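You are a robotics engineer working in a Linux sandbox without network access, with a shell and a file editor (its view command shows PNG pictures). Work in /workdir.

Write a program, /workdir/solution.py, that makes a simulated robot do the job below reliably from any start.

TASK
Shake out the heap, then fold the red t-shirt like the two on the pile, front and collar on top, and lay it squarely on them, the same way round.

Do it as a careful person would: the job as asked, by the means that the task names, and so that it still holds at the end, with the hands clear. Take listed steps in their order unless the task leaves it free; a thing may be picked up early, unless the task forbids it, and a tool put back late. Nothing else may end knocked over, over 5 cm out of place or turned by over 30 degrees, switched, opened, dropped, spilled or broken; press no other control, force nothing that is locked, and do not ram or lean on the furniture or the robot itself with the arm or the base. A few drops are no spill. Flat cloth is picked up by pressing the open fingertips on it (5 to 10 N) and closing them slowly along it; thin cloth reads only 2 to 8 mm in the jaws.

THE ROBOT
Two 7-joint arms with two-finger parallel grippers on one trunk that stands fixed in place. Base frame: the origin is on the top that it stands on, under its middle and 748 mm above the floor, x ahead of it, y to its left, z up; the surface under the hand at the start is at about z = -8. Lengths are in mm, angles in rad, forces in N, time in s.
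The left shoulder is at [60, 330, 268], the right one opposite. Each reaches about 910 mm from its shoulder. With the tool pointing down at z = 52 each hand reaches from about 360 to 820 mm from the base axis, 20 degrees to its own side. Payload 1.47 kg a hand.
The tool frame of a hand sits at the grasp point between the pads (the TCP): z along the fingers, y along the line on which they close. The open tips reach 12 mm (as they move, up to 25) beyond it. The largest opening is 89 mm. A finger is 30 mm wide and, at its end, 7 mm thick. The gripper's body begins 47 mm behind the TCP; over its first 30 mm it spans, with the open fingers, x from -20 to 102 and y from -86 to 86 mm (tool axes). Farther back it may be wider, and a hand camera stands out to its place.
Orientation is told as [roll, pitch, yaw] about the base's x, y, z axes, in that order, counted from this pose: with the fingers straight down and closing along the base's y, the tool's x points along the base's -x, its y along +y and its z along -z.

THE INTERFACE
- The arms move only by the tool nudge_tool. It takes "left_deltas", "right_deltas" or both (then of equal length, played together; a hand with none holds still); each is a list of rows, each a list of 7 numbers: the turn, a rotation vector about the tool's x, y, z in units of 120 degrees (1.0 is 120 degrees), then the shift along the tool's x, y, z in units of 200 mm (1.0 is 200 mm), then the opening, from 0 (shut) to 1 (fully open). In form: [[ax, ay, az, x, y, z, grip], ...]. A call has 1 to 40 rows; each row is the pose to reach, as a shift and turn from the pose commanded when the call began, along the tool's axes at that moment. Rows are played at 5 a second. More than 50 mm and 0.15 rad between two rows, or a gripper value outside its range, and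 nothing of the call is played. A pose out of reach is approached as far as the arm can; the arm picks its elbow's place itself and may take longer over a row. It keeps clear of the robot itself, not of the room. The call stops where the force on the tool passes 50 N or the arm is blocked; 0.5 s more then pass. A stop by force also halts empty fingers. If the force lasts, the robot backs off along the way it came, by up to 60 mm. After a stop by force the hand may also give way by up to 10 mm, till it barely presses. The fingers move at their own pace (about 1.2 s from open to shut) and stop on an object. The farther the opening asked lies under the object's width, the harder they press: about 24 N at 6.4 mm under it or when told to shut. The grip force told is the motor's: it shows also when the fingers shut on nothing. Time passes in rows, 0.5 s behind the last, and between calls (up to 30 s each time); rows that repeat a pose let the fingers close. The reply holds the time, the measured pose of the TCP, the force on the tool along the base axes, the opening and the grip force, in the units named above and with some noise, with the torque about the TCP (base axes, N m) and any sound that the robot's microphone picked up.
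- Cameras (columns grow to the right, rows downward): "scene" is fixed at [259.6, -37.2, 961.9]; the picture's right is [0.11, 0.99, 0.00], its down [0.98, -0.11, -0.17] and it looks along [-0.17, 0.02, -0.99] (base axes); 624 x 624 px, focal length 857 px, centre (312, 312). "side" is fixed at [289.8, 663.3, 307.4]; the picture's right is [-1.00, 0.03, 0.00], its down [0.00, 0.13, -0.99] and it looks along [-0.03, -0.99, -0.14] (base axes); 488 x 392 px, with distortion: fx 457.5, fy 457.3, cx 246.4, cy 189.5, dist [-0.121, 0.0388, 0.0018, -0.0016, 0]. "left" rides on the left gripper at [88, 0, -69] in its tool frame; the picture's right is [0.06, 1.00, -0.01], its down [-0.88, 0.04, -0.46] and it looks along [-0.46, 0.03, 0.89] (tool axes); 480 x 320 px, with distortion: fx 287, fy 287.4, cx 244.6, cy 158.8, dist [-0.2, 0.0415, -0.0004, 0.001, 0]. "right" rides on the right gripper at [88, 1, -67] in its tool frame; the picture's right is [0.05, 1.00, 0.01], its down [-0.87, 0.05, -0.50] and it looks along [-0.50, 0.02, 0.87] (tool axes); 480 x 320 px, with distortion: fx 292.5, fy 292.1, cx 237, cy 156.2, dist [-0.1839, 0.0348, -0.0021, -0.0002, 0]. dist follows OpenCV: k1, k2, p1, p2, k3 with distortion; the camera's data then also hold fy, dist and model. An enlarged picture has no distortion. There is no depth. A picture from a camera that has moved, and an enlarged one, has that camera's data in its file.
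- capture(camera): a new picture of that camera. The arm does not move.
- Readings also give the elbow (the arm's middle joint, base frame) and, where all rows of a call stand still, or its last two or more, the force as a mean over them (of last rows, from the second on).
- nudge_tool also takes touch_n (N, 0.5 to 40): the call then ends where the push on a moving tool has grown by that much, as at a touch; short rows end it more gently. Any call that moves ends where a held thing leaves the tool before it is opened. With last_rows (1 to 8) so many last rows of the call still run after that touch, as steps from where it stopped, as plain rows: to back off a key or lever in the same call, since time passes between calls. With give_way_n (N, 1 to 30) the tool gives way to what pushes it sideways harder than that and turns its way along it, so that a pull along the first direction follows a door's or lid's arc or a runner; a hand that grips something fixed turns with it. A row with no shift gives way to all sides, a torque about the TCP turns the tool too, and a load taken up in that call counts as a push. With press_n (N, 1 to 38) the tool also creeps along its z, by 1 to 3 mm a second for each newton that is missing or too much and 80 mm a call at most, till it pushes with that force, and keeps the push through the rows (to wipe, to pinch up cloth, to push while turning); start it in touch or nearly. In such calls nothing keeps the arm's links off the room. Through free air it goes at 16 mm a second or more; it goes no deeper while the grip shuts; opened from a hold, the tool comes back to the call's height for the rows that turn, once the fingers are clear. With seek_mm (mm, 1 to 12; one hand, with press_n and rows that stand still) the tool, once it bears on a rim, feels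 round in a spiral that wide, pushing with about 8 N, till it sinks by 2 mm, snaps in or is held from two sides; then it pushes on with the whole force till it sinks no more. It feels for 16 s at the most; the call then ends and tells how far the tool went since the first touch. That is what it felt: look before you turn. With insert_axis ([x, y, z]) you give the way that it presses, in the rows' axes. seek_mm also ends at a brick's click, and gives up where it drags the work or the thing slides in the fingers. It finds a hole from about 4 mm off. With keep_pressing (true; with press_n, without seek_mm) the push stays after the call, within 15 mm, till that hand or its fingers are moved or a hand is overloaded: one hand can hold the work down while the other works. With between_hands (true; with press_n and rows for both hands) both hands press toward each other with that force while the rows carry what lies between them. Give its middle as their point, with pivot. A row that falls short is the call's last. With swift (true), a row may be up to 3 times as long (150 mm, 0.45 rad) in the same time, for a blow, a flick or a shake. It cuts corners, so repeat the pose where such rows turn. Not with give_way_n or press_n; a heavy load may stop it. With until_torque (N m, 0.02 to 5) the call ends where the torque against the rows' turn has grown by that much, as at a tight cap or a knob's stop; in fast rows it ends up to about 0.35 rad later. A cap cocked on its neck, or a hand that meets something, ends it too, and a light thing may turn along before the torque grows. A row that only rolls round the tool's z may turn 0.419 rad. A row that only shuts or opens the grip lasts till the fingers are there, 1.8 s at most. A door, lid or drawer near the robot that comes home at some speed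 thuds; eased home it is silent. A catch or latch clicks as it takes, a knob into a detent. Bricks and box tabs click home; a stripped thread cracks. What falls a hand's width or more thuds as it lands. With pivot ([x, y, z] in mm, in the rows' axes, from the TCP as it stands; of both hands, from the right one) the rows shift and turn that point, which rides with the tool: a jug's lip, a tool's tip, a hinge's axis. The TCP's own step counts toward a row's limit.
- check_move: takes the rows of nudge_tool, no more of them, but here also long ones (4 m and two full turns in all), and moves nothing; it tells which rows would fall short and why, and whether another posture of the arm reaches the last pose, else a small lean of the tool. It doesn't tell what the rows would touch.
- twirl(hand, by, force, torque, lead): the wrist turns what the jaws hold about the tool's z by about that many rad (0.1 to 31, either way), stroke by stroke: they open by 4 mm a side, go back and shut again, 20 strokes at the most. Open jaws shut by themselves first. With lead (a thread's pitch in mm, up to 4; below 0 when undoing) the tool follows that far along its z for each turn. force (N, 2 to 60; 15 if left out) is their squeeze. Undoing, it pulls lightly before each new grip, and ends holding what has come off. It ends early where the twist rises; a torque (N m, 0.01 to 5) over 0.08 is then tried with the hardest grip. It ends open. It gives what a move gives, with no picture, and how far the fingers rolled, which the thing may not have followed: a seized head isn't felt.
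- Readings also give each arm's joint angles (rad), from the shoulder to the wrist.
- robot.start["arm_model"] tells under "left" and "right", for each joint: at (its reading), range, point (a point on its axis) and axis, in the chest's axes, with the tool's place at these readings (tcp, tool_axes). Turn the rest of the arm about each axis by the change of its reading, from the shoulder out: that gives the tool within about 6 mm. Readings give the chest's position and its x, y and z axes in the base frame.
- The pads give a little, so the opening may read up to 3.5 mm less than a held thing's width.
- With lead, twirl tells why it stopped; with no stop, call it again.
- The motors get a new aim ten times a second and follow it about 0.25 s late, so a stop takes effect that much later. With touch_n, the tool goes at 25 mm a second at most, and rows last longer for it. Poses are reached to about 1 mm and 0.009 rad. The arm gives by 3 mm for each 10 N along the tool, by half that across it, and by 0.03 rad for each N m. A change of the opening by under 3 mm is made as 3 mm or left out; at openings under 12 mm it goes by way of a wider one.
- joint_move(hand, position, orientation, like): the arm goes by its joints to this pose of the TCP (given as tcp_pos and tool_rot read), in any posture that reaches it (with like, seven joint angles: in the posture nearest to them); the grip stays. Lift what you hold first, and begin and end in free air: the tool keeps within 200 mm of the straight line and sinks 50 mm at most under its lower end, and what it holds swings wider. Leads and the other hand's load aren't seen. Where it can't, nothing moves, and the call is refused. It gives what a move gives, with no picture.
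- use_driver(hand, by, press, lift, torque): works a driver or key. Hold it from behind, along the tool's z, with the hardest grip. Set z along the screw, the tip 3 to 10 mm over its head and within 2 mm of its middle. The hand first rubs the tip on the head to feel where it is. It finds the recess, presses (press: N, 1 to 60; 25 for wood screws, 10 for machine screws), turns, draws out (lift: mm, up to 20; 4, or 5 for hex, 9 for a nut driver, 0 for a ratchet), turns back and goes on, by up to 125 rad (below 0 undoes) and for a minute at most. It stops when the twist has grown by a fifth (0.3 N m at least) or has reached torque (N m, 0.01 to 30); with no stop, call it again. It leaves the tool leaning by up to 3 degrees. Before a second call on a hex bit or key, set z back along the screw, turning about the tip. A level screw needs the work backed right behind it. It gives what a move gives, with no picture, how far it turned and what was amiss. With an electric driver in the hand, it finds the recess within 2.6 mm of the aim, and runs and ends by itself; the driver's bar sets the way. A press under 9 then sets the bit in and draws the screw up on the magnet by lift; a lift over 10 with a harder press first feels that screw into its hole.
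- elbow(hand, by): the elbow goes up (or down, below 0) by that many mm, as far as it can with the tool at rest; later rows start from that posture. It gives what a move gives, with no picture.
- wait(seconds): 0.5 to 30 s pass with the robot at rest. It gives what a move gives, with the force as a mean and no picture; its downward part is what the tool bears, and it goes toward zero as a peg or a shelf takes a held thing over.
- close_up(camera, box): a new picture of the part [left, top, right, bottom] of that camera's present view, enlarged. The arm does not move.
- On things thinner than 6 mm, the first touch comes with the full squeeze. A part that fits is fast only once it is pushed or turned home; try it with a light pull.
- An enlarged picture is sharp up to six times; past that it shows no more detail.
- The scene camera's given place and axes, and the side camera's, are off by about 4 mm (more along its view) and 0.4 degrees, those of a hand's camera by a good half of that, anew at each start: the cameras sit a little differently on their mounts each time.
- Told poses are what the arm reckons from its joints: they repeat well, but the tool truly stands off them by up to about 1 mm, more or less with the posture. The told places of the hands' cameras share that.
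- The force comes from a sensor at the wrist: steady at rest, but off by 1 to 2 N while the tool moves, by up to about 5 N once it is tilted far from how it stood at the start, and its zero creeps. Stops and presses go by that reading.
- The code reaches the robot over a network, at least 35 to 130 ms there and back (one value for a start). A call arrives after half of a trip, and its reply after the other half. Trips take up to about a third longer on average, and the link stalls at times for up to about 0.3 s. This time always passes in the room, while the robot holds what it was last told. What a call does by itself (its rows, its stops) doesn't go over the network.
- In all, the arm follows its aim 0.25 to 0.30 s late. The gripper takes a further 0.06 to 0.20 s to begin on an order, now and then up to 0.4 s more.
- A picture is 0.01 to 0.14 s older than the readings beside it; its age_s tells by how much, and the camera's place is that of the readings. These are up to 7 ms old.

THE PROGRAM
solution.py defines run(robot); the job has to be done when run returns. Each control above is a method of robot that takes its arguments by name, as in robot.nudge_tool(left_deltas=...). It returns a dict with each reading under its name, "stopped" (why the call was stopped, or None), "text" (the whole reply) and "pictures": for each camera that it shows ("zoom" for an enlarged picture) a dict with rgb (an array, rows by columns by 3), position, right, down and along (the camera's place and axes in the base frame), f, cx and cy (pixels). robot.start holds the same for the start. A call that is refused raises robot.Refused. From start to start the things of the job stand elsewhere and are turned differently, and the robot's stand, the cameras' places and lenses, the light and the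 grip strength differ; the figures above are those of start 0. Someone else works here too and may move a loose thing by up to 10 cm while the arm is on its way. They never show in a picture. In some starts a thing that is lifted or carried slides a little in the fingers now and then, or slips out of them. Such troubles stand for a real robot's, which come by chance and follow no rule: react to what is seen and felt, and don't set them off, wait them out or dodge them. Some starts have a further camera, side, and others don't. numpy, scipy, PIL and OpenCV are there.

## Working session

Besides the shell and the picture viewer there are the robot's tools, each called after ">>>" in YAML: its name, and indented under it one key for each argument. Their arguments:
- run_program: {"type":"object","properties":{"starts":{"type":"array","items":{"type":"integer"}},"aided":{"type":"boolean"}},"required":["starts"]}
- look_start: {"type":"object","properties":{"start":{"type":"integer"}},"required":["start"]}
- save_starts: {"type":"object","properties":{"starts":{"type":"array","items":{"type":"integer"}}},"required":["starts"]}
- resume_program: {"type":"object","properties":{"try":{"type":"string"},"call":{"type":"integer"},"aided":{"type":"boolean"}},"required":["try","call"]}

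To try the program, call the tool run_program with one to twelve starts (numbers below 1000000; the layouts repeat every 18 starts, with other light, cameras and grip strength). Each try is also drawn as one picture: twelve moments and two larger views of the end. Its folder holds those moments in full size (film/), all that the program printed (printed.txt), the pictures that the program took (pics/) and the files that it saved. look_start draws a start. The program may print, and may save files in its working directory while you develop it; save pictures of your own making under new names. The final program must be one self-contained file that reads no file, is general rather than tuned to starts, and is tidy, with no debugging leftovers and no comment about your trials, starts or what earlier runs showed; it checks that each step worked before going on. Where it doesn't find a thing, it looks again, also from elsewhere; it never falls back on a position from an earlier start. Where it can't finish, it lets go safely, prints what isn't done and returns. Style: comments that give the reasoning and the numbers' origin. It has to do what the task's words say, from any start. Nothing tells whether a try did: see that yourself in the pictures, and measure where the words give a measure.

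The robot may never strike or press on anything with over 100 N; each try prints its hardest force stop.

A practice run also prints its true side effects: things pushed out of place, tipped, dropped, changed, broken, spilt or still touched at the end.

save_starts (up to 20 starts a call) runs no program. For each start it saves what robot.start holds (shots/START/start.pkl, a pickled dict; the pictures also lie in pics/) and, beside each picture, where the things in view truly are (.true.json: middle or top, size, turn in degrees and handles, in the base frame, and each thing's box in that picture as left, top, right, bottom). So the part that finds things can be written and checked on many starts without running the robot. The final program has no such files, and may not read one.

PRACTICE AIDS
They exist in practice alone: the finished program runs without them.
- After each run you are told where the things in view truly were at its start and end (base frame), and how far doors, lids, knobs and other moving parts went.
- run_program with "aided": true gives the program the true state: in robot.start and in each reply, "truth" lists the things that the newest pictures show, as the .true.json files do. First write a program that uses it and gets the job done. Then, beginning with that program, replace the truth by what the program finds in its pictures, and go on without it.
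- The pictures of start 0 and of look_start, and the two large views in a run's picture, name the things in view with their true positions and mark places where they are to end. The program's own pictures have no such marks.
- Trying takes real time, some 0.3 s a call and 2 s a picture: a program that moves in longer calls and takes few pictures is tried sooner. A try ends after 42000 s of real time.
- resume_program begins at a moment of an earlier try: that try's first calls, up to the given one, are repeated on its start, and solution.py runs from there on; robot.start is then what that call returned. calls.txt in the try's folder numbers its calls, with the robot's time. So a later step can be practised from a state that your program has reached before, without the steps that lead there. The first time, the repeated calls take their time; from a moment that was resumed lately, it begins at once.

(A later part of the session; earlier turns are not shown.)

```bash
cd /workdir && cat src/c_arm.py
```

```text
# ---------------------------------------------------------------- the arms' geometry
# A pose is [x, y, z, yaw, lean_x, lean_y, opening]: x and y of the middle between the
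# fingertips, z of their lowest corner, a yaw that is never wrapped (so that a straight line
# between two poses turns the wrist the allowed way round), and the way the wrist leans.

def tip_reach(opening):
    """How far the tips stand beyond the TCP: they swing on 55 mm links, from 12 mm when open
    to 25 mm when nearly shut."""
    return np.sqrt(55.0 ** 2 - (35.5 - (FULL_OPEN - opening) / 2) ** 2) - 30.0


def tool_axes(pose):
    flat = np.reshape(pose, (-1, 7))
    zero = np.zeros(len(flat))
    turn = (Rotation.from_rotvec(np.stack([-flat[:, 5], flat[:, 4], zero], 1))
            * Rotation.from_rotvec(np.stack([zero, zero, flat[:, 3]], 1)))
    return (turn.as_matrix() * [-1, 1, -1]).reshape(np.shape(pose)[:-1] + (3, 3))


def tcp_offset(pose, axes):
    """From a pose's x, y, z to its TCP. A tip is 7 mm thick, and about 24 mm of the finger's
    30 mm width are left between its bevels."""
    opening = pose[..., 6]
    offset = -tip_reach(opening)[..., None] * axes[..., 2]
    offset[..., 2] += 12 * abs(axes[..., 2, 0]) + (opening / 2 + 7) * abs(axes[..., 2, 1])
    return offset


def shifted(pose, by=(0, 0), up=0.0, opening=None):
    pose = pose + [by[0], by[1], up, 0, 0, 0, 0]
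    if opening is not None:
        pose[6] = opening
    return pose


def turned(poses, about, angle):
    """The poses turned about an upright axis."""
    turn = heading(angle + np.array([0, PI / 2]))
    return np.column_stack([(poses[:, :2] - about) @ turn + about, poses[:, 2], poses[:, 3] + angle,
                            poses[:, 4:6] @ turn, poses[:, 6]])


def resting(hand, bearing):
    """A pose in the middle of all the joints' ranges, at that bearing from the shoulder. The
    fingers point a little inward, so that the camera does not stand out beyond the wrist."""
    return np.array([*(SHOULDER[hand][:2] + 245 * heading(bearing)), 390, PI + bearing, *(0.3 * heading(bearing)), FULL_OPEN])


PARKED = {hand: resting(hand, 0.75 * SIDE[hand]) for hand in HANDS}     # out of the other's view

# Links as in robot.start["arm_model"]: shoulder to elbow, elbow to wrist, the wrist's sideways
# step, and from there to the TCP. The elbow is set off, so that the axes of upper arm and
# forearm make these angles with their chords.
UPPER_ARM, FOREARM, WRIST_STEP, HAND_LENGTH = 297.7, 351.2, 76.0, 247.0
UPPER_SKEW, FOREARM_SKEW = 0.177, 0.222

# Balls that cover fingers, knuckles (2), camera, gripper (2), flange, wrist, forearm (3), elbow
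# and upper arm, with 10 mm or so to spare. Only the first nine can meet the robot's trunk.
BALL_RADII = np.array([24, 40, 40, 30, 52, 48, 52, 58, 58, 60, 64, 72, 72.0])
OUTER_BALLS, ELBOW = 9, 11
# x, y, z, radius of the space that the controller keeps a hand out of: round both arms' columns
# and shoulders, and round the mast between them, which leans backwards.
MAST_BALLS = np.array([[10, 0, 50, 62], [60, 0, 55, 35]] + [[-0.2 * z, 0, z, 37] for z in range(130, 900, 60)])
TRUNK_BALLS = {hand: np.array([[60, y, z, 97] for y in (330, -330) for z in (20, 80, 140, 200)]
                              + [[*SHOULDER[hand], 97], [*SHOULDER[OTHER[hand]], 115], *MAST_BALLS]) for hand in HANDS}


def trunk_gap(balls, trunk):
    gaps = (distances(balls, trunk[:, :3]) - trunk[:, 3]).min(-1)
    return (gaps - BALL_RADII[:gaps.shape[-1]]).min(-1)


def arm_balls(hand, elbow, forearm, wrist, tcp, x, y, z):
    return np.stack([tcp, tcp - 65 * z + 32 * y, tcp - 65 * z - 32 * y, tcp + 88 * x - 69 * z,
                     tcp - 125 * z - 8 * x, tcp - 185 * z, tcp - HAND_LENGTH * z, wrist, wrist - 90 * forearm,
                     wrist - 180 * forearm, wrist - 270 * forearm, elbow, (elbow + SHOULDER[hand]) / 2], -2)


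def arm_shape(hand, poses):
    """The arm's balls and joint angles with the elbow up, and a cost for nearing its limits."""
    axes = tool_axes(poses)
    x, y, z = axes[..., 0], axes[..., 1], axes[..., 2]
    tcp = poses[..., :3] + tcp_offset(poses, axes)
    flange = tcp - HAND_LENGTH * z
    shoulder = SHOULDER[hand]
    step = unit((flange - shoulder) * [1, 1, 0]) + [0, 0, 1]
    for _ in range(3):      # the wrist's step lies in the plane of forearm and tool
        step = unit(step - dot(step, z)[..., None] * z)
        wrist = flange - WRIST_STEP * step
        stretch, line = norm(wrist - shoulder), unit(wrist - shoulder)
        outward = unit(line * [1, 1, 0])
        hinge = np.cross([0, 0, 1], outward)
        along = np.clip((stretch ** 2 + UPPER_ARM ** 2 - FOREARM ** 2) / (2 * stretch), -UPPER_ARM, UPPER_ARM)
        elbow = shoulder + along[..., None] * line + np.sqrt(UPPER_ARM ** 2 - along ** 2)[..., None] * np.cross(line, hinge)
        chord = unit(wrist - elbow)
        forearm = np.cos(FOREARM_SKEW) * chord + np.sin(FOREARM_SKEW) * np.cross(hinge, chord)
        step = forearm + 0.2 * step
    step = unit(flange - wrist)
    nominal = poses[..., 3] - angle_of(flange - shoulder) - PI
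    roll = nominal + wrap(np.arctan2(dot(y, step), dot(x, step)) - nominal)
    upper, fore = (np.arctan2(dot(v, outward), v[..., 2]) for v in (elbow - shoulder, forearm))
    bend = np.cross(step, z)
    twist = np.arctan2(dot(np.cross(hinge, bend), forearm), dot(hinge, bend))
    mirror = -SIDE[hand]
    joints = np.stack([mirror * angle_of(outward), upper - UPPER_SKEW, 0 * upper, fore - upper + UPPER_SKEW,
                       mirror * twist, np.arctan2(dot(forearm, step), dot(forearm, z)), -mirror * roll], -1)
    balls = arm_balls(hand, elbow, forearm, wrist, tcp, x, y, z)
    cost = (limit(stretch - 636, 40)                        # the arm is straight at 649
            + limit(170 - stretch, 90)                      # and folded up tight at 145
            + limit(100 - dot(wrist - shoulder, outward), 140)      # the shoulder's singular pose
            + limit(abs(roll) - 2.95, 0.5)                  # the last joint ends at 3.05
            + limit(abs(twist) - 1.9, 0.8)
            + limit(5 - trunk_gap(balls[..., :OUTER_BALLS, :], TRUNK_BALLS[hand]), 35))
    return balls, joints, cost


def arms_gap(a, b):
    """The clearance between each of one arm's shapes and each of the other's."""
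    return ((distances(a, b) - BALL_RADII).min(3) - BALL_RADII[:, None]).min(1)


class Choices:
    """The best few of the poses among which one hand may choose at one moment."""

    def __init__(self, hand, poses, cost, room, spare=0.0):
        balls, _, strain = arm_shape(hand, poses)
        cost = cost + strain + room.cost(balls, spare)
        best = np.argsort(cost)[:26]
        self.poses, self.balls, self.cost, self.spare = poses[best], balls[best], cost[best], spare

    def beside(self, right):
        """The cost of each pairing of these, the left hand's, with the right hand's. Hands that
        have passed each other leave the elbows no leeway, however they lean."""
        return (self.cost[:, None] + right.cost + limit(self.spare - arms_gap(self.balls, right.balls), 35)
                + excess(right.poses[:, 1] - self.poses[:, [1]] - 10, 9))


# Leans as (sideways, along the jaw): where the fingertips press on the cloth both have to touch,
# so there the hand may only lean sideways.
PRESSING_LEANS = np.outer(np.linspace(-0.45, 0.45, 7), [1, 0])
FREE_LEANS = np.array([lean for lean in itertools.product(np.linspace(-1.05, 1.05, 15), np.linspace(-1, 1, 9))
                       if np.hypot(*lean) < 1.2])


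class Station:
    """A place that the fingertips pass. `jaw` is the direction in which they close, give or
    take half a turn. Where they let go, the hand should lean by `lean`."""

    def __init__(self, xy, z, jaw, opening=0.0, lean=None, pressing=False, tilt=0.0):
        self.pose = np.array([xy[0], xy[1], z, jaw - PI / 2, 0, 0, opening], float)
        leans = PRESSING_LEANS + (0, tilt) if pressing else FREE_LEANS
        self.leans = leans @ heading(np.array([jaw - PI / 2, jaw]))
        self.cost = ((leans / (0.3 if pressing else 0.8)) ** 2).sum(1)
        if lean is not None:
            self.cost += ((leans[:, 1] - lean @ heading(jaw)) / 0.4) ** 2

    def choices(self, hand, turn, room):
        poses = np.tile(self.pose, (len(self.leans), 1))
        poses[:, 3] += turn
        poses[:, 4:6] = self.leans
        return Choices(hand, poses, self.cost, room)


def change_cost(old, new):
    """Leaning along the jaw only bends held cloth, but a change of the sideways lean wrings it."""
    before, after = (dot(poses[:, 4:6], heading(poses[:, 3])) for poses in (old, new))
    return 1.5 * distances(old[:, 4:6], new[:, 4:6]) ** 2 + 7 * abs(before[:, None] - after)


def smoothest(left, right):
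    """The cheapest way through two hands' lists of Choices, changes of lean counted in."""
    total, trail, last = 0.0, [], None
    for pair in zip(left, right):
        if last:
            a, b = (change_cost(old.poses, new.poses) for old, new in zip(last, pair))
            first = total[:, None, :] + a[:, :, None]
            second = first.min(0)[:, :, None] + b
            trail.append((first.argmin(0), second.argmin(1)))
            total = second.min(1)
        total, last = total + pair[0].beside(pair[1]), pair
    picks = [np.unravel_index(total.argmin(), total.shape)]
    for from_left, from_right in reversed(trail):
        i, j = picks[0]
        picks.insert(0, (from_left[i, from_right[i, j]], from_right[i, j]))
    plan = {hand: np.array([choices.poses[pick[k]] for choices, pick in zip(track, picks)])
            for k, (hand, track) in enumerate(zip(HANDS, (left, right)))}
    # The arms may also meet between two Stations.
    between = [arm_shape(hand, np.linspace(poses, np.vstack([poses[1:], poses[-1:]]), 4)[1:3].reshape(-1, 1, 7))[0]
               for hand, poses in plan.items()]
    return total.min() + excess(-min(arms_gap(*pair).min() for pair in zip(*between)), 0.6), plan


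AWKWARD, UNSAFE = 120, 450      # costs of a plan that goes up to some limits, and beyond them


def plan_tracks(tracks, room, begun=None):
    """Share two lists of Stations out between the hands. For each way of doing so, and each way
    round that the jaws can face, find the leans that keep the arms in range and clear. Hands that
    have `begun`, at these poses, have only one way left. Yields (cost, {hand: poses}), best first."""
    ways = {}
    for (index, track), hand in itertools.product(enumerate(tracks), HANDS):
        middle = np.mean([s.pose[3] - angle_of(s.pose[:3] - SHOULDER[hand]) - PI for s in track])
        first = wrap(middle, PI) - middle
        turns = [first, first - PI * np.sign(first + middle)]
        if begun:
            change = begun[hand] - track[0].pose
            turns = [change[3]] if norm(change[:2]) < 1 else []
        ways[index, hand] = [[s.choices(hand, turn, room) for s in track] for turn in turns]
    # What the hands cost singly is a lower bound, so most pairings never need working out.
    queue = [(sum(c.cost[0] for c in left + right), (left, right)) for index in (0, 1)
             for left in ways[index, "left"] for right in ways[1 - index, "right"]]
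    while queue:
        cost, way = queue.pop(np.argmin([cost for cost, _ in queue]))
        if isinstance(way, dict):
            yield cost, way
        else:
            queue.append(smoothest(*way))


def stand_off(poses, room, up):
    """Poses above these, in air free enough for the joints to take their own way from there."""
    offsets = [np.zeros(2)] + [size * heading(k * PI / 4) for size in (40, 80) for k in range(8)]
    left, right = (Choices(hand, np.array([shifted(poses[hand], by, up) for by in offsets]),
                           norm(np.array(offsets)) / 200, room, spare=50) for hand in HANDS)
    table = left.beside(right)
    i, j = np.unravel_index(table.argmin(), table.shape)
    return {"left": left.poses[i], "right": right.poses[j]}


# ---------------------------------------------------------------- moving

class Arms:
    """Moves the hands through poses. Rows count from the pose last commanded, so that pose is
    kept here and drawn towards the readings whenever the hand bears no load."""

    def __init__(self, robot, room):
        self.robot, self.room = robot, room
        self.reading = robot.start
        self.pose = {h: self.measured(h, robot.start[h + "_gripper_width"]) for h in HANDS}
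        self.trail = []         # the pairs of poses passed since the last pinch

    def measured(self, hand, opening):
        tcp = np.array(self.reading[hand + "_tcp_pos"], float)
        turn = Rotation.from_euler("xyz", self.reading[hand + "_tool_rot"])
        up = turn.apply([0, 0, 1])
        lean = up[:2] / np.sinc(np.arccos(min(1.0, up[2])) / PI)
        yaw = angle_of((Rotation.from_rotvec([lean[1], -lean[0], 0]) * turn).apply([1, 0, 0]))
        # The last joint reads 0 with the camera facing away from the shoulder.
        near = (angle_of(tcp + HAND_LENGTH * up - SHOULDER[hand]) + PI
                + SIDE[hand] * self.reading[hand + "_joint angles"][6])
        pose = np.array([0, 0, 0, near + wrap(yaw - near), lean[0], lean[1], min(opening, FULL_OPEN)])
        pose[:3] = tcp - tcp_offset(pose, tool_axes(pose))
        return pose

    def width(self, hand):
        return self.reading[hand + "_gripper_width"]

    def force(self, hand):
        return np.array(self.reading[hand + "_force"], float)

    def rows(self, paths):
        rows = {}
        for hand, path in paths.items():
            poses = np.array([self.pose[hand], *path])
            axes = tool_axes(poses)
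            tcp = poses[:, :3] + tcp_offset(poses, axes)
            turns = Rotation.from_matrix(axes[0].T @ axes[1:]).as_rotvec() / np.radians(120)
            grips = np.clip(poses[1:, 6:] / FULL_OPEN, 0, 1)
            rows[hand + "_deltas"] = np.hstack([turns, (tcp[1:] - tcp[0]) @ axes[0] / 200, grips]).tolist()
        return rows

    def can(self, paths):
        try:
            return "would fall short" not in self.robot.check_move(**self.rows(paths))["text"]
        except self.robot.Refused:
            return False

    def play(self, paths, **options):
        """One call, a row for each pose. Tells whether the hands got to the last one."""
        self.reading = self.robot.nudge_tool(**self.rows(paths), **options)
        arrived = not self.reading["stopped"]
        for hand, path in paths.items():
            seen = self.measured(hand, path[-1][6])
            error = seen - path[-1]
            error[3] = wrap(error[3])
            if "press_n" in options:
                self.pose[hand] = shifted(seen, up=-0.3 * options["press_n"])    # it gives 0.3 mm/N
            elif self.reading["stopped"] or norm(error[:3]) > 8 or norm(error[3:6]) > 0.07:
                self.pose[hand] = seen
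                arrived = False
            else:
                self.pose[hand] = seen - error * (0.7 if norm(self.force(hand)) < 2 else 1.0)
        return arrived

    def move(self, paths, stride=45.0):
        """Go through the poses on straight lines, `stride` mm to a row (one figure, or one for
        each leg). A row that falls short ends its call, so the rest is then tried again."""
        legs = len(next(iter(paths.values())))
        rows, at = {hand: [] for hand in paths}, {hand: self.pose[hand] for hand in paths}
        for leg, pace in enumerate(np.broadcast_to(stride, legs)):
            change = {hand: paths[hand][leg] - at[hand] for hand in paths}
            count = int(np.ceil(max(max(1, norm(c[:3]) / pace, np.hypot(c[3], norm(c[4:6])) / 0.12)
                                    for c in change.values())))
            for hand in paths:
                rows[hand] += [at[hand] + change[hand] * k / count for k in range(1, count + 1)]
                at[hand] = paths[hand][leg]
        misses = 0
        while rows[hand]:
            count, lagging = self.safe_rows({h: rows[h][:40] for h in paths})
            part = {h: rows[h][:count] for h in paths}
            stuck = False
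            if not self.play(part, swift=misses > 0):
                off = sum(norm((np.array(part[h]) - self.pose[h]) * [1, 1, 1, 200, 200, 200, 0]) for h in paths)
                count, misses = off.argmin() + 1, misses + 1
                stuck = bool(self.reading["stopped"] or off.min() > 45 or misses > 8)
                lagging = max(paths, key=lambda h: norm(self.reading[h + "_elbow"] - arm_shape(h, self.pose[h])[0][ELBOW]))
            self.trail += [{**self.pose, **{h: part[h][k] for h in paths}} for k in range(count - stuck)]
            if stuck:
                reason = self.reading["stopped"] or "an arm fell short"
                raise (Missed if "left the tool" in reason else Setback)(reason)
            if lagging:
                with contextlib.suppress(self.robot.Refused):
                    self.reading = self.robot.elbow(hand=lagging, by=150)
            rows = {h: rows[h][count:] for h in paths}

    def safe_rows(self, paths):
        """The controller moves the joints as little as it can, so an elbow lags behind and sinks
        to one side. Gives how many rows can run before that brings it near a wall, the mast or
        the other arm, and whose elbow has then to be raised."""
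        joints = {hand: np.array(self.reading[hand + "_joint angles"]) for hand in HANDS}
        for count, poses in enumerate(zip(*paths.values()), 1):
            for hand, pose in zip(paths, poses):
                joints[hand] = self.step_joints(hand, joints[hand], pose)
            real = {hand: self.balls(hand, joints[hand][None]) for hand in HANDS}
            ideal = {**real, **{hand: arm_shape(hand, pose[None])[0] for hand, pose in zip(paths, poses)}}
            lags = {hand: norm(real[hand] - ideal[hand]).max() for hand in HANDS}
            if count > 1 and max(lags.values()) > 30 and self.hazard(**real) > self.hazard(**ideal) + 5:
                return count, max(lags, key=lags.get)
        return count, None

    def hazard(self, left, right, spare=0.0):
        both = np.concatenate([left, right])
        gap = min(arms_gap(left, right).min(), trunk_gap(both, MAST_BALLS).min())
        return self.room.cost(both, spare).max() + limit(-gap, 35)

    def clear_poses(self, paths):
        """Through how many of their poses the arms keep clear of the room and of each other."""
        shapes = [arm_shape(hand, np.array(paths[hand]))[0] for hand in HANDS]
        return np.cumprod([self.hazard(left[None], right[None]) < UNSAFE for left, right in zip(*shapes)]).sum()

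    def step_joints(self, hand, joints, pose):
        goal = tool_axes(pose)
        for _ in range(2):
            (points,), (axes,) = self.links(hand, joints[None])
            jacobian = np.hstack([np.cross(axes[:7], points[7] - points[:7]) / 1000, axes[:7]]).T
            error = np.r_[(pose[:3] + tcp_offset(pose, goal) - points[7]) / 1000,
                          Rotation.from_matrix(goal @ axes[7:]).as_rotvec()]
            joints = joints + np.linalg.pinv(jacobian, 0.002) @ error
        return joints

    def open_wide(self):
        """Open fingers hide the least from a hand's camera."""
        if min(pose[6] for pose in self.pose.values()) < FULL_OPEN - 3:
            self.move({hand: [shifted(pose, opening=FULL_OPEN)] for hand, pose in self.pose.items()})

    def links(self, hand, postures):
        """For each posture, points on the joints' axes and the TCP; those axes and the tool's."""
        model = self.robot.start["arm_model"][hand]
        angles = postures - model["at"]
        points = np.tile(np.array([*model["point"], model["tcp"]]) + [0, 0, SHOULDER[hand][2]], (len(angles), 1, 1))
        axes = np.tile(np.array([*model["axis"], *model["tool_axes"]], float), (len(angles), 1, 1))
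        for k in range(7):
            turn = Rotation.from_rotvec(-axes[:, k] * angles[:, [k]]).as_matrix()
            points[:, k + 1:] = (points[:, k + 1:] - points[:, [k]]) @ turn + points[:, [k]]
            axes[:, k + 1:] = axes[:, k + 1:] @ turn
        return points, axes

    def balls(self, hand, postures):
        points, axes = self.links(hand, postures)
        return arm_balls(hand, points[:, 3], -SIDE[hand] * axes[:, 4], points[:, 5], points[:, 7],
                         axes[:, 7], axes[:, 8], axes[:, 9])

    def routes(self, hand, pose):
        """(cost, poses) by which the joints can get there, best first. Their way bulges, so a
        stretched or folded arm may have to take a middling posture before it swings round."""
        now, other = (np.array(self.reading[h + "_joint angles"]) for h in (hand, OTHER[hand]))
        obstacle = self.balls(OTHER[hand], other[None])
        bearings = np.clip(-SIDE[hand] * np.array([now[0] + now[2], arm_shape(hand, pose)[1][0], 0]), -1, 1)
        vias = [shifted(resting(hand, bearing), opening=pose[6]) for bearing in bearings]
        routes = []
        for poses in [[pose], [*vias[:2], pose]] + [[via, pose] for via in vias]:
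            joints = [now] + [arm_shape(hand, p)[1] for p in poses]
            balls = self.balls(hand, np.concatenate([np.linspace(a, b, 12) for a, b in zip(joints, joints[1:])]))
            routes.append((self.hazard(balls, obstacle, spare=25) + 3 * len(poses), poses))
        return sorted(routes, key=lambda item: item[0])

    def swing(self, hand, pose):
        """One move by the joints. Tells whether the controller found a way."""
        axes, joints = tool_axes(pose), arm_shape(hand, pose)[1]
        if abs(joints - self.reading[hand + "_joint angles"]).max() < 0.02:
            return True
        try:
            self.reading = self.robot.joint_move(
                hand=hand, position=(pose[:3] + tcp_offset(pose, axes)).tolist(), like=joints.tolist(),
                orientation=Rotation.from_matrix(axes * [-1, 1, -1]).as_euler("xyz").tolist())
        except self.robot.Refused:
            return False
        self.pose[hand] = self.measured(hand, pose[6])
        if self.reading["stopped"]:
            raise Setback(self.reading["stopped"])
        return True

    def reach(self, goals):
        """Go through free air by the joints, which also puts the elbows up, as the plans expect."""
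        goals = {hand: shifted(pose, opening=self.pose[hand][6]) for hand, pose in goals.items()}
        while goals:
            routes = {hand: self.routes(hand, pose) for hand, pose in goals.items()}
            hand = min(goals, key=lambda h: routes[h][0][0])
            say('   route', hand, [round(c) for c, _ in routes[hand]])  #D
            sound = [poses for cost, poses in routes[hand] if cost < routes[hand][0][0] + AWKWARD]
            if not any(all(self.swing(hand, pose) for pose in poses) for poses in sound):
                self.move({hand: [goals[hand]]})
            del goals[hand]
```

```bash
cd /workdir && cat src/d_plan.py
```

```text
# ---------------------------------------------------------------- planning the handling
# Limp cloth stays flat only between two hands, so every step is a pair of Grips and a pair of
# tracks: pinch, carry, let go.

class Grip:
    """A pinch across an edge: one fingertip lands `gap` outside it, the other `bite` inside.
    The outer one does the travelling, so the cloth farther in stays where it is."""

    def __init__(self, edge, out, bite, gap):
        self.out, self.jaw, self.opening = out, angle_of(out), bite + gap
        self.middle = edge + out * (gap - bite) / 2
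        self.held = edge - out * (bite - 3)

    def press(self, z, tilt=0.0):
        return Station(self.middle, z, self.jaw, self.opening, pressing=True, tilt=tilt)


def edge_grip(outline, inside, out, bite, gap=8.0):
    """The Grip on the edge that lies along `out` from a place, be that edge ragged or aslant."""
    reach = outline.reach(inside + np.outer([-10, 0, 10], left_of(out)), out)
    spread = min(reach.max() - reach[1], 12)
    return Grip(inside + (reach[1] + spread) * out, out, bite + spread, gap)


def end_grips(body, overs, bite, gap=8.0):
    return [edge_grip(body.outline, body.at(60.0, over), -body.up, bite, gap) for over in overs]


def hem_grips(body):
    return end_grips(body, np.array([1, -1]) * (body.width / 2 - 17), 24)


Tip = collections.namedtuple("Tip", "place out bluntness")      # a square corner's bluntness is 0.25


def find_tips(outline, room):
    """The Tips of an outline, but for those on the pile: a pinch would take the yellow shirt along."""
    hull = cv2.convexHull(outline.edge.astype(np.float32))
    cloth = outline.grid.place(np.argwhere(outline.mask))
    tips = []
    for tip in cv2.approxPolyDP(hull, 4, True)[:, 0].astype(float):
        near = cloth[norm(cloth - tip) < 35]
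        if room.off_pile(near.mean(0)) > 20:
            tips.append(Tip(tip, unit(tip - near.mean(0)), max(len(near) * outline.grid.cell ** 2 / (PI * 35 ** 2), 0.25)))
    return tips


def tip_pairs(tips, body, ends, width, chance):
    """Pairs of tips, most promising first: the aim is a hold by both sleeves, which squares the
    whole shirt. If its `body` is made out, they are the tips that stand out at its top. In a heap,
    sharp tips far apart are likely to be corners. Once it has hung from two `ends` (the newer one
    first), the tip that hung lowest is sure to be one; with one of those ends it should span the
    hem, or the sleeves, which are 1.5 times as wide. Some `chance` keeps this from going in circles."""
    def merit(a, b):
        if body:
            return dot(a - b, body.across) + 0.5 * dot(a + b, body.up) + chance.uniform(0, 15)
        if ends is None:
            return norm(a - b)
        depth = abs(dot(a - ends[0], left_of(unit(ends[1] - ends[0]))))
        misfit = abs(norm(a - b) - np.array([0.95, 1.42]) * width).min()      # a pinched end stays rumpled
        return 2 * depth - (np.maximum(norm(ends - b), 50) + (0, 20)).min() - min(misfit, 80) + chance.uniform(0, 30)

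    pairs = (itertools.combinations if ends is None and not body else itertools.permutations)(tips, 2)
    return sorted(((a, b) for a, b in pairs if norm(a.place - b.place) > 150),
                  key=lambda pair: 200 * sum(tip.bluntness for tip in pair) - merit(*(tip.place for tip in pair)))


def tip_grips(pair, bite):
    """Ways (handicap, Grips) to pinch two tips. Aslant, a hand can lean away from the trunk."""
    return [(15 * abs(np.array(slants)).sum(), [Grip(tip, heading(angle_of(out) + slant), bite, 0)
                                                for (tip, out, _), slant in zip(pair, slants)])
            for slants in itertools.product((0, 0.5, -0.5), repeat=2)]


TAUT, SINKING, HALF_DOWN, LETTING_GO = -9, -7, -5, -3       # Stations of a track, counted from its end


def letting_go(xy, z, jaw, way, lean, sweep, rise):
    """The pinched edge stands up between the fingers. They open while moving on along `way`, so
    that the trailing one tips it over. Meanwhile they `rise` only enough to clear cloth ahead."""
    opening = 42
    return [Station(xy, z, jaw, 0, lean * way), Station(xy + sweep * way, z + rise, jaw, opening, lean * way),
            Station(xy + 1.25 * sweep * way, z + 55, jaw, opening, lean * way)]


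def turning(places, heights, jaw, turn):
    """Stations on which two held points, given at its start and end, make a level turn as one."""
    start, end = np.array(places)
    half = (start[0] - start[1]) / 2
    shares = np.linspace(0, 1, 2 + int(max(abs(turn) / 0.7, norm(end - start).max() / 220)))
    return [[Station((1 - k) * start.mean(0) + k * end.mean(0) + side * norm(half) * heading(angle_of(half) + k * turn),
                     np.interp(k, [0, 1], heights), jaw[index] + k * turn) for k in shares]
            for index, side in enumerate((1, -1))]


def fold_track(grip, target, way, z, thickness, rise, sweep=40.0, pull=0.0):
    """Turn an edge over, if need be after pulling the whole shirt the other way. The arc is 3/4
    as high as a half circle, which leaves the flap slack, so that it does not drag the rest; the
    hand tips over with it."""
    start, travel, jaw = grip.held - pull * way, target - grip.held, grip.jaw + wrap(angle_of(-way) - grip.jaw)
    pulling = [Station(place, z + 14, grip.jaw) for place in (grip.held, start)] if pull else []
    arc = [Station(start + travel * (1 - np.cos(a)) / 2, z + thickness * a / PI + 0.375 * norm(travel) * np.sin(a),
                   np.interp(a, [0, 0.6 * PI], [grip.jaw, jaw]), lean=0.5 * way * a / PI)
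           for a in np.linspace(0, PI, 6)[1:-1]]
    return [grip.press(z), *pulling, *arc, *letting_go(start + travel, z + thickness, jaw, way, 0.5, sweep, rise)]


def strip_widths(room):
    """At the hem and at the shoulders. The flaps open by some 4 mm each while the packet hangs,
    so the strip is folded that much narrower than the pile; its hem end, which will lie
    underneath, a little more so."""
    return room.pile.width - np.array([14.0, 8.0])


def near_side(up):
    return -1 if left_of(up)[0] > 0 else 1


def first_crease(body, side, room):
    """How far off the body's axis it is to lie, at the hem and at the shoulders, for hem and
    collar to be in the strip's middle. The light, open shirt follows the hands by 3 mm."""
    return strip_widths(room) / 2 + 3 + [0, 0.85 * side * collar_middle(body)]


def second_crease(body, side, room):
    along = np.linspace(0.08, 0.85, 24) * body.length
    level, slope, _ = fit_line(along, body.outline.reach(body.at(along), -side * body.across))
    return strip_widths(room) - level - slope * along[[0, -1]]


def side_folds(body, side, crease, room, pull=0.0):
    """Ways to fold one side in, sleeve and all. A hand that takes its corner aslant can lean
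    another way, and so reach farther."""
    out = side * body.across
    shoulder = np.clip(body.top(side * (body.width / 2 + 19)) - 14, 0.76 * body.length, 0.86 * body.length)
    lowers = [(50 * slant[1] ** 2, edge_grip(body.outline, body.corners[side] + 20 * (body.up - out),
                                             slant @ [out, -body.up], 24 / slant.max()))
              for slant in heading(np.array([0, 0.7, 1.3]))]
    uppers = [(0, edge_grip(body.outline, body.at(shoulder), out, 32)),
              (90, edge_grip(body.outline, body.at(shoulder - 15, side * (body.width / 2 - 12)), unit(out + body.up), 32))]
    ways = []
    for pair in itertools.product(lowers, uppers):
        handicaps, grips = zip(*pair)
        # The hand at the shoulder has to clear the other sleeve.
        tracks = [fold_track(g, g.held - 2 * (dot(g.held - body.hem, out) - line - 1) * out, -out, room.level, 11, rise, pull=pull)
                  for g, line, rise in zip(grips, crease, (7, PAR['sleeve_rise']))]
        ways.append((sum(handicaps), (grips, tracks)))
    return ways


def hem_folds(body, room):
    """Ways to fold the strip in half, hem to collar. The turn of this pack takes up 12 mm. The
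    collar's half is left short, since the pinch that lifts the packet rolls the fold on."""
    reach = 2 * (body.length - room.pile.length + PAR['roll']) - 12
    grips = end_grips(body, np.array([1, -1]) * (body.width / 2 - PAR['hem_in']), 28)
    targets = [g.held + body.up * (reach - 2 * dot(g.held - body.hem, body.up)) for g in grips]
    return [(40 - sweep, (grips, [fold_track(*pair, body.up, room.level + 2, 18, PAR['hem_rise'], sweep) for pair in zip(grips, targets)]))
            for sweep in (40, 22)]


def laying(held, jaws, span, hang, tail, way, turn, room, doubt=0.0):
    """Tracks that take a hanging shirt from two places and lay it down along `way`, its lowest
    part at `tail`. The hands sink as fast as they advance, so that the cloth is neither dragged
    nor slack. It is expected to `hang` so far, or up to `doubt` farther."""
    half = np.outer([1, -1], heading(angle_of(held[0] - held[1]) + turn)) * span / 2
    z, top = room.level, room.pile_top + hang + doubt
    tracks = turning([held, tail - (25 + 0.4 * doubt) * way + half], [top + 25, top], jaws, turn)
    for jaw, track, end in zip(np.add(jaws, turn), tracks, tail + half):
        track += [Station(end + along * way, z + up, jaw)
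                  for along, up in ((10, hang), (45, hang - 25), (hang / 2 + 15, hang / 2), (hang - 15, 24))]
        track += letting_go(end + (hang + 3) * way, z + 6, jaw, way, 0.0, 36, 2)
    return tracks


def lay_tracks(grips, span, hang, tail, way, turn, room, doubt=0.0, pinch_at=None):
    """Lift the shirt clear by two Grips, turn it over the middle of its new place, draw the
    hands `span` apart there, and lay it down."""
    held, jaws = np.array([g.held for g in grips]), np.array([g.jaw for g in grips])
    half = np.outer([0.5, -0.5], heading(angle_of(held[0] - held[1]) + turn))
    middle = tail + way * hang / 2
    # Rise over the cloth, not over its edge, lest it be swept across the bench.
    inward = -np.mean([g.out for g in grips], 0) * hang / 2
    aloft = held + ((inward + middle - held.mean(0)) / 2 if pinch_at is None else inward)
    low, top = room.level if pinch_at is None else pinch_at, room.pile_top + hang + doubt + 25
    turns = turning([aloft, middle + half * norm(held[0] - held[1])], [top, top], jaws, turn)
    lays = laying(middle + half * span, jaws + turn, span, hang, tail, way, 0.0, room, doubt)
    return [[grip.press(low), Station(grip.held + 0.25 * inward, low + 0.3 * hang, grip.jaw), *turned, lay[0], *lay[SINKING - 1:]]
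            for grip, turned, lay in zip(grips, turns, lays)]


def stacking_tracks(room, jaw, overs, cut, shift, sweep):
    """Lay the packet, which hangs from its fold with the collar down, on the pile from the
    collar's end. Where there is no room for that, the start is `cut` short or the whole is
    shifted. Some 30 mm of the packet's length are up between the fingers."""
    pile, z = room.pile, room.pile_top
    hang, end = pile.length - 10, PAR['end'] + shift
    path = [(hang - 12, hang + 32), (hang - 34, hang - 4), (hang - 78, hang - 36), (0.35 * hang, 0.45 * hang), (16, 33)]
    tracks = []
    for over in overs:
        tracks.append([Station(pile.at(end + min(along, hang - 12 - cut * (1 + 0.15 * k)), over), z + up, jaw)
                       for k, (along, up) in enumerate(path)]
                      + letting_go(pile.at(end, over), z + 13, jaw, -pile.up, 0.5, sweep, PAR['rise']))
    return tracks


def best_cost(tracks, room, begun=None):
    return next(plan_tracks(tracks, room, begun))[0]


def cheapest(options, *costs, usual=0.0):
    """Of (handicap, option) pairs, the (total, option) with the least handicap plus costs. Costs
    are worked out one by one, always for the option that leads. With each that is still unknown
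    taken to be `usual`, a good option is followed up before all others have been begun."""
    queue = sorted((handicap + usual * len(costs), k, 0) for k, (handicap, _) in enumerate(options))
    while queue[0][2] < len(costs):
        total, k, done = queue[0]
        heapq.heapreplace(queue, (total - usual + costs[done](options[k][1]), k, done + 1))
    return queue[0][0], options[queue[0][1]][1]


def easiest(ways, room, stations=None):
    """The (cost, (grips, tracks)) of the best way to do a step, judged by its first `stations`."""
    return cheapest(ways, lambda way: best_cost([track[:stations] for track in way[1]], room))


def plan_stacking(room):
    """The least compromise with which both arms can lay a packet on the pile."""
    wide = room.pile.width / 2 - PAR['carry_in']
    options = [((a + b) / 3 + excess(cut, 7) + abs(shift) + (40 - sweep) / 3, ((wide - a, b - wide), cut, shift, sweep))
               for a, b, cut, shift, sweep in itertools.product((0, 18), (0, 18), (0, 14, 28), (0, 8, -8), (40, 30, 20))]
    return cheapest(options, lambda option: best_cost(stacking_tracks(room, angle_of(room.pile.up), *option), room))


def carries(packet, stacking, room):
    """Lift the face-down packet by its fold and lay it down the other way, which turns it over."""
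    overs = np.array(stacking[0]) - (PAR['taut'], -PAR['taut'])     # so that the fold is drawn taut
    grips = end_grips(packet, -overs, PAR['bite'], 12)
    held, jaw = np.array([g.held for g in grips]), grips[0].jaw
    turn = wrap(angle_of(room.pile.up) - jaw)
    ends = stacking_tracks(room, jaw + turn, *stacking)
    start, z = [track[0].pose[:2] for track in ends], ends[0][0].pose[2]
    hang = room.pile.length - 10
    middles = turning([held + 0.55 * hang * packet.up, start], [z, z], [jaw, jaw], turn)
    tracks = [[g.press(room.level + 5 - 20 * PAR['tilt'], PAR['tilt']), Station(g.held + 0.12 * hang * packet.up, room.level + 0.3 * hang, jaw),
               *middle[:-1], *end] for g, middle, end in zip(grips, middles, ends)]
    return [(0, (grips, tracks))]


# Half outlines, in lengths and half widths, and the mm that each point wants to keep from other
# things: 25 for fingertips, less where cloth only lies.
SHIRT_SHAPE = np.array([[0, 0.3, 25], [0, 1, 25], [0.2, 1, 10], [0.4, 1, 10], [0.62, 1, 10], [0.68, 1.33, -10],
                        [0.8, 1.2, 20], [0.9, 0.88, 10], [0.95, 0.56, 15], [1, 0.3, 15], [1, 0, 15]])
OBLONG = np.array([[0, 0, 25], [0, 1, 25], [0.5, 1, 25], [1, 1, 25], [1, 0, 25]])


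def figure(shape, hem, up, width, length):
    both = np.vstack([shape, shape[::-1] * [1, -1, 1]])[:, :2] * [length, width / 2]
    return np.asarray(hem)[..., None, :] + both @ np.array([up, left_of(up)])


def crowding(shape, hem, up, width, length, room):
    """What it costs to lay a figure there. Cloth clings to cloth, so the pile counts the most."""
    rim = figure(shape, hem, up, width, length)
    inside = (rim[..., ::2, :] + rim.mean(-2, keepdims=True)) / 2
    return (excess(np.r_[shape[:, 2], shape[::-1, 2]] - room.margin(rim), 7).sum(-1)
            + excess(25 - room.margin(inside), 7).sum(-1) + excess(35 - room.off_pile(rim), 3.5).sum(-1))


def free_places(shape, width, length, room, handicap):
    """Ways (handicap, (hem, up)) to lay a figure on the bench. Of places within 25 mm of each
    other only the best is kept."""
    middles = Grid((380, 0), (160, 340), 10.0).places().reshape(-1, 2)
    options = []
    for up in heading(np.radians(np.arange(0, 360, 10))):
        hems = middles - up * length / 2
        costs = crowding(shape, hems, up, width, length, room) + norm((middles - (360, 0)) / (70, 200)) ** 2 + handicap(up)
        for _ in range(20):
            best = costs.argmin()
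            options.append((costs[best], (hems[best], up)))
            costs[norm(hems - hems[best]) < 25] = np.inf
    return options


def pulled(hem, up, pull):
    return hem + pull * near_side(up) * left_of(up), up


def with_pulls(handicap, place, width, length, room):
    """Options (handicap, (hem, up, pull)). The hands cannot work as near to a wall as the shirt
    can lie, but can pull it off by the side that is folded first."""
    return [(handicap + (pull and 25 + pull / 2 + 0.4 * crowding(SHIRT_SHAPE, *pulled(*place, pull), width, length, room)),
             (*place, pull)) for pull in (0, 30, 55, 80)]


def folding_costs(width, length, stacking, room, stations=None, body=None):
    """For each step of folding and stacking, a function that tells what it costs the arms if
    the shirt lies at (hem, up) and is pulled so far. Unless its body is seen, it is sketched."""
    def sketch(hem, up, shape, wide, long):
        end = hem + (length - long) * up
        if body and shape is SHIRT_SHAPE:
            return body.moved(hem - body.hem)
        grid = Grid(hem + up * length / 2, 250, 3.0, up)
        cells = (figure(shape, end, up, wide, long) - grid.origin) @ grid.axes.T / grid.cell
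        mask = cv2.fillPoly(np.zeros(grid.shape, np.uint8), [cells[:, ::-1].round().astype(np.int32)], 1)
        return Body(Outline(grid, mask > 0), end, up, wide)

    def sides(hem, up, which, pull):
        return side_folds(sketch(hem, up, SHIRT_SHAPE, width, length), which * near_side(up), strip / 2, room, pull)

    strip = strip_widths(room)
    steps = (lambda place: sides(*pulled(*place), -1, 0),
             lambda place: hem_folds(sketch(*pulled(*place), OBLONG, strip[1], length), room),
             lambda place: sides(*place[:2], 1, place[2]),
             lambda place: carries(sketch(*pulled(*place), OBLONG, strip[1], length / 2), stacking, room))
    return [lambda place, step=step: easiest(step(place), room, stations)[0] for step in steps]


def opening_hang(span, width, length):
    """The wider a shirt is held, the less far it hangs: 2/3 of its length by its sleeves' ends."""
    return length * min(0.66 * 1.3 * width / span, 0.94)


def plan_opening(held, pointing, span, width, length, room, tracks, begun=None):
    """The (cost, tracks) that lay out a shirt which is held by two tips. These are mostly the
    sleeves' ends, so they should point against the pile's collar: the last lay turns the shirt
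    over. Else it is laid the way the tips are `pointing`, so that they do not fold back."""
    def laid(place):
        turn = wrap(angle_of(left_of(place[1])) - angle_of(held[0] - held[1]), PI)
        return tracks(span, hang, *place, turn, room, doubt=30)

    hang = opening_hang(span, width, length)
    ahead = unit(left_of(held[0] - held[1]))
    ahead *= np.sign(dot(ahead, pointing))
    wide = max(span / width, 1.0) + 0.05
    shape = np.array([[0.1, 0.3, 25], [0.1, 1, 35], [0.4, 1, 20], [0.7, 1.1, 10], [1.08, wide, 25], [1.08, 0.7, 10], [1.08, 0.25, 10]])
    options = free_places(shape, width, hang, room,
                          lambda up: 20 + 20 * dot(up, room.pile.up) + 20 * up[1] ** 2 + 25 * (dot(up, ahead) < 0))
    cost, place = cheapest(options, lambda place: best_cost(laid(place), room, begun), usual=8)
    say('opening', cost, place, norm(held[0] - held[1]))  #D
    return cost, laid(place)


def plan_unstacking(packet, room):
    """Grips and tracks that take the packet off the pile again. These level, narrow pinches in
    its thick end do not get down to the yellow shirt."""
    z = room.pile_top + 8
    ways = [(inset + abs(a - b) / 2, end_grips(packet, (packet.width / 2 - a, b - packet.width / 2), inset + 28, 2 - inset))
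            for inset in (0, 25, 50) for a, b in ((22, 22), (22, 44), (44, 22))]
    grips = cheapest(ways, lambda pair: best_cost([[grip.press(z)] for grip in pair], room))[1]
    hang = packet.length - dot(grips[0].held - packet.hem, packet.up)

    def tracks(place):
        turn = wrap(angle_of(place[1]) - grips[0].jaw, PI)
        return lay_tracks(grips, norm(grips[0].held - grips[1].held), hang, *place, turn, room, 2 * (packet.length - hang), z)

    places = free_places(OBLONG, 1.6 * packet.width, 1.3 * packet.length, room, lambda up: 0)
    return grips, tracks(cheapest(places, lambda place: best_cost([track[3:] for track in tracks(place)], room), usual=20)[1])


def plan_spreading(grips, flip, width, length, stacking, room):
    """Where to lay a shirt that is held by its hem, so that it can be folded there. If the arms
    cannot turn it that far at once, it is turned as far as they can."""
    def tracks(hem, up):
        turn = wrap(angle_of(up if flip else -up) - grips[0].jaw)
        span = norm(grips[0].held - grips[1].held) + 10         # taut, so that the hem does not sag
        return lay_tracks(grips, span, length - 20, hem + (length + 5) * up, -up, turn, room)

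    def moving(place):
        return best_cost(tracks(*place[:2]), room)

    places = [option for place in free_places(SHIRT_SHAPE, width, length, room, lambda up: 8 + 8 * dot(up, room.pile.up) + 10 * up[1] ** 2)
              for option in with_pulls(*place, width, length, room)]
    pinching, folding = (folding_costs(width, length, stacking, room, stations) for stations in (1, None))
    # A turn of more than 110 degrees would cross the arms.
    near = [(handicap, place) for handicap, place in places if dot(place[1] if flip else -place[1], grips[0].out) > -0.35]
    cost, place = cheapest(near, *pinching, moving, *folding, usual=10)
    if cost > UNSAFE:
        least, (_, goal, _) = cheapest(places, *pinching, *folding, usual=10)
        if least < cost - AWKWARD:
            cost, place = cheapest([(handicap + 100 * norm(place[1] - goal), place) for handicap, place in near], moving, usual=8)
    return cost, place, tracks(*place[:2])
```

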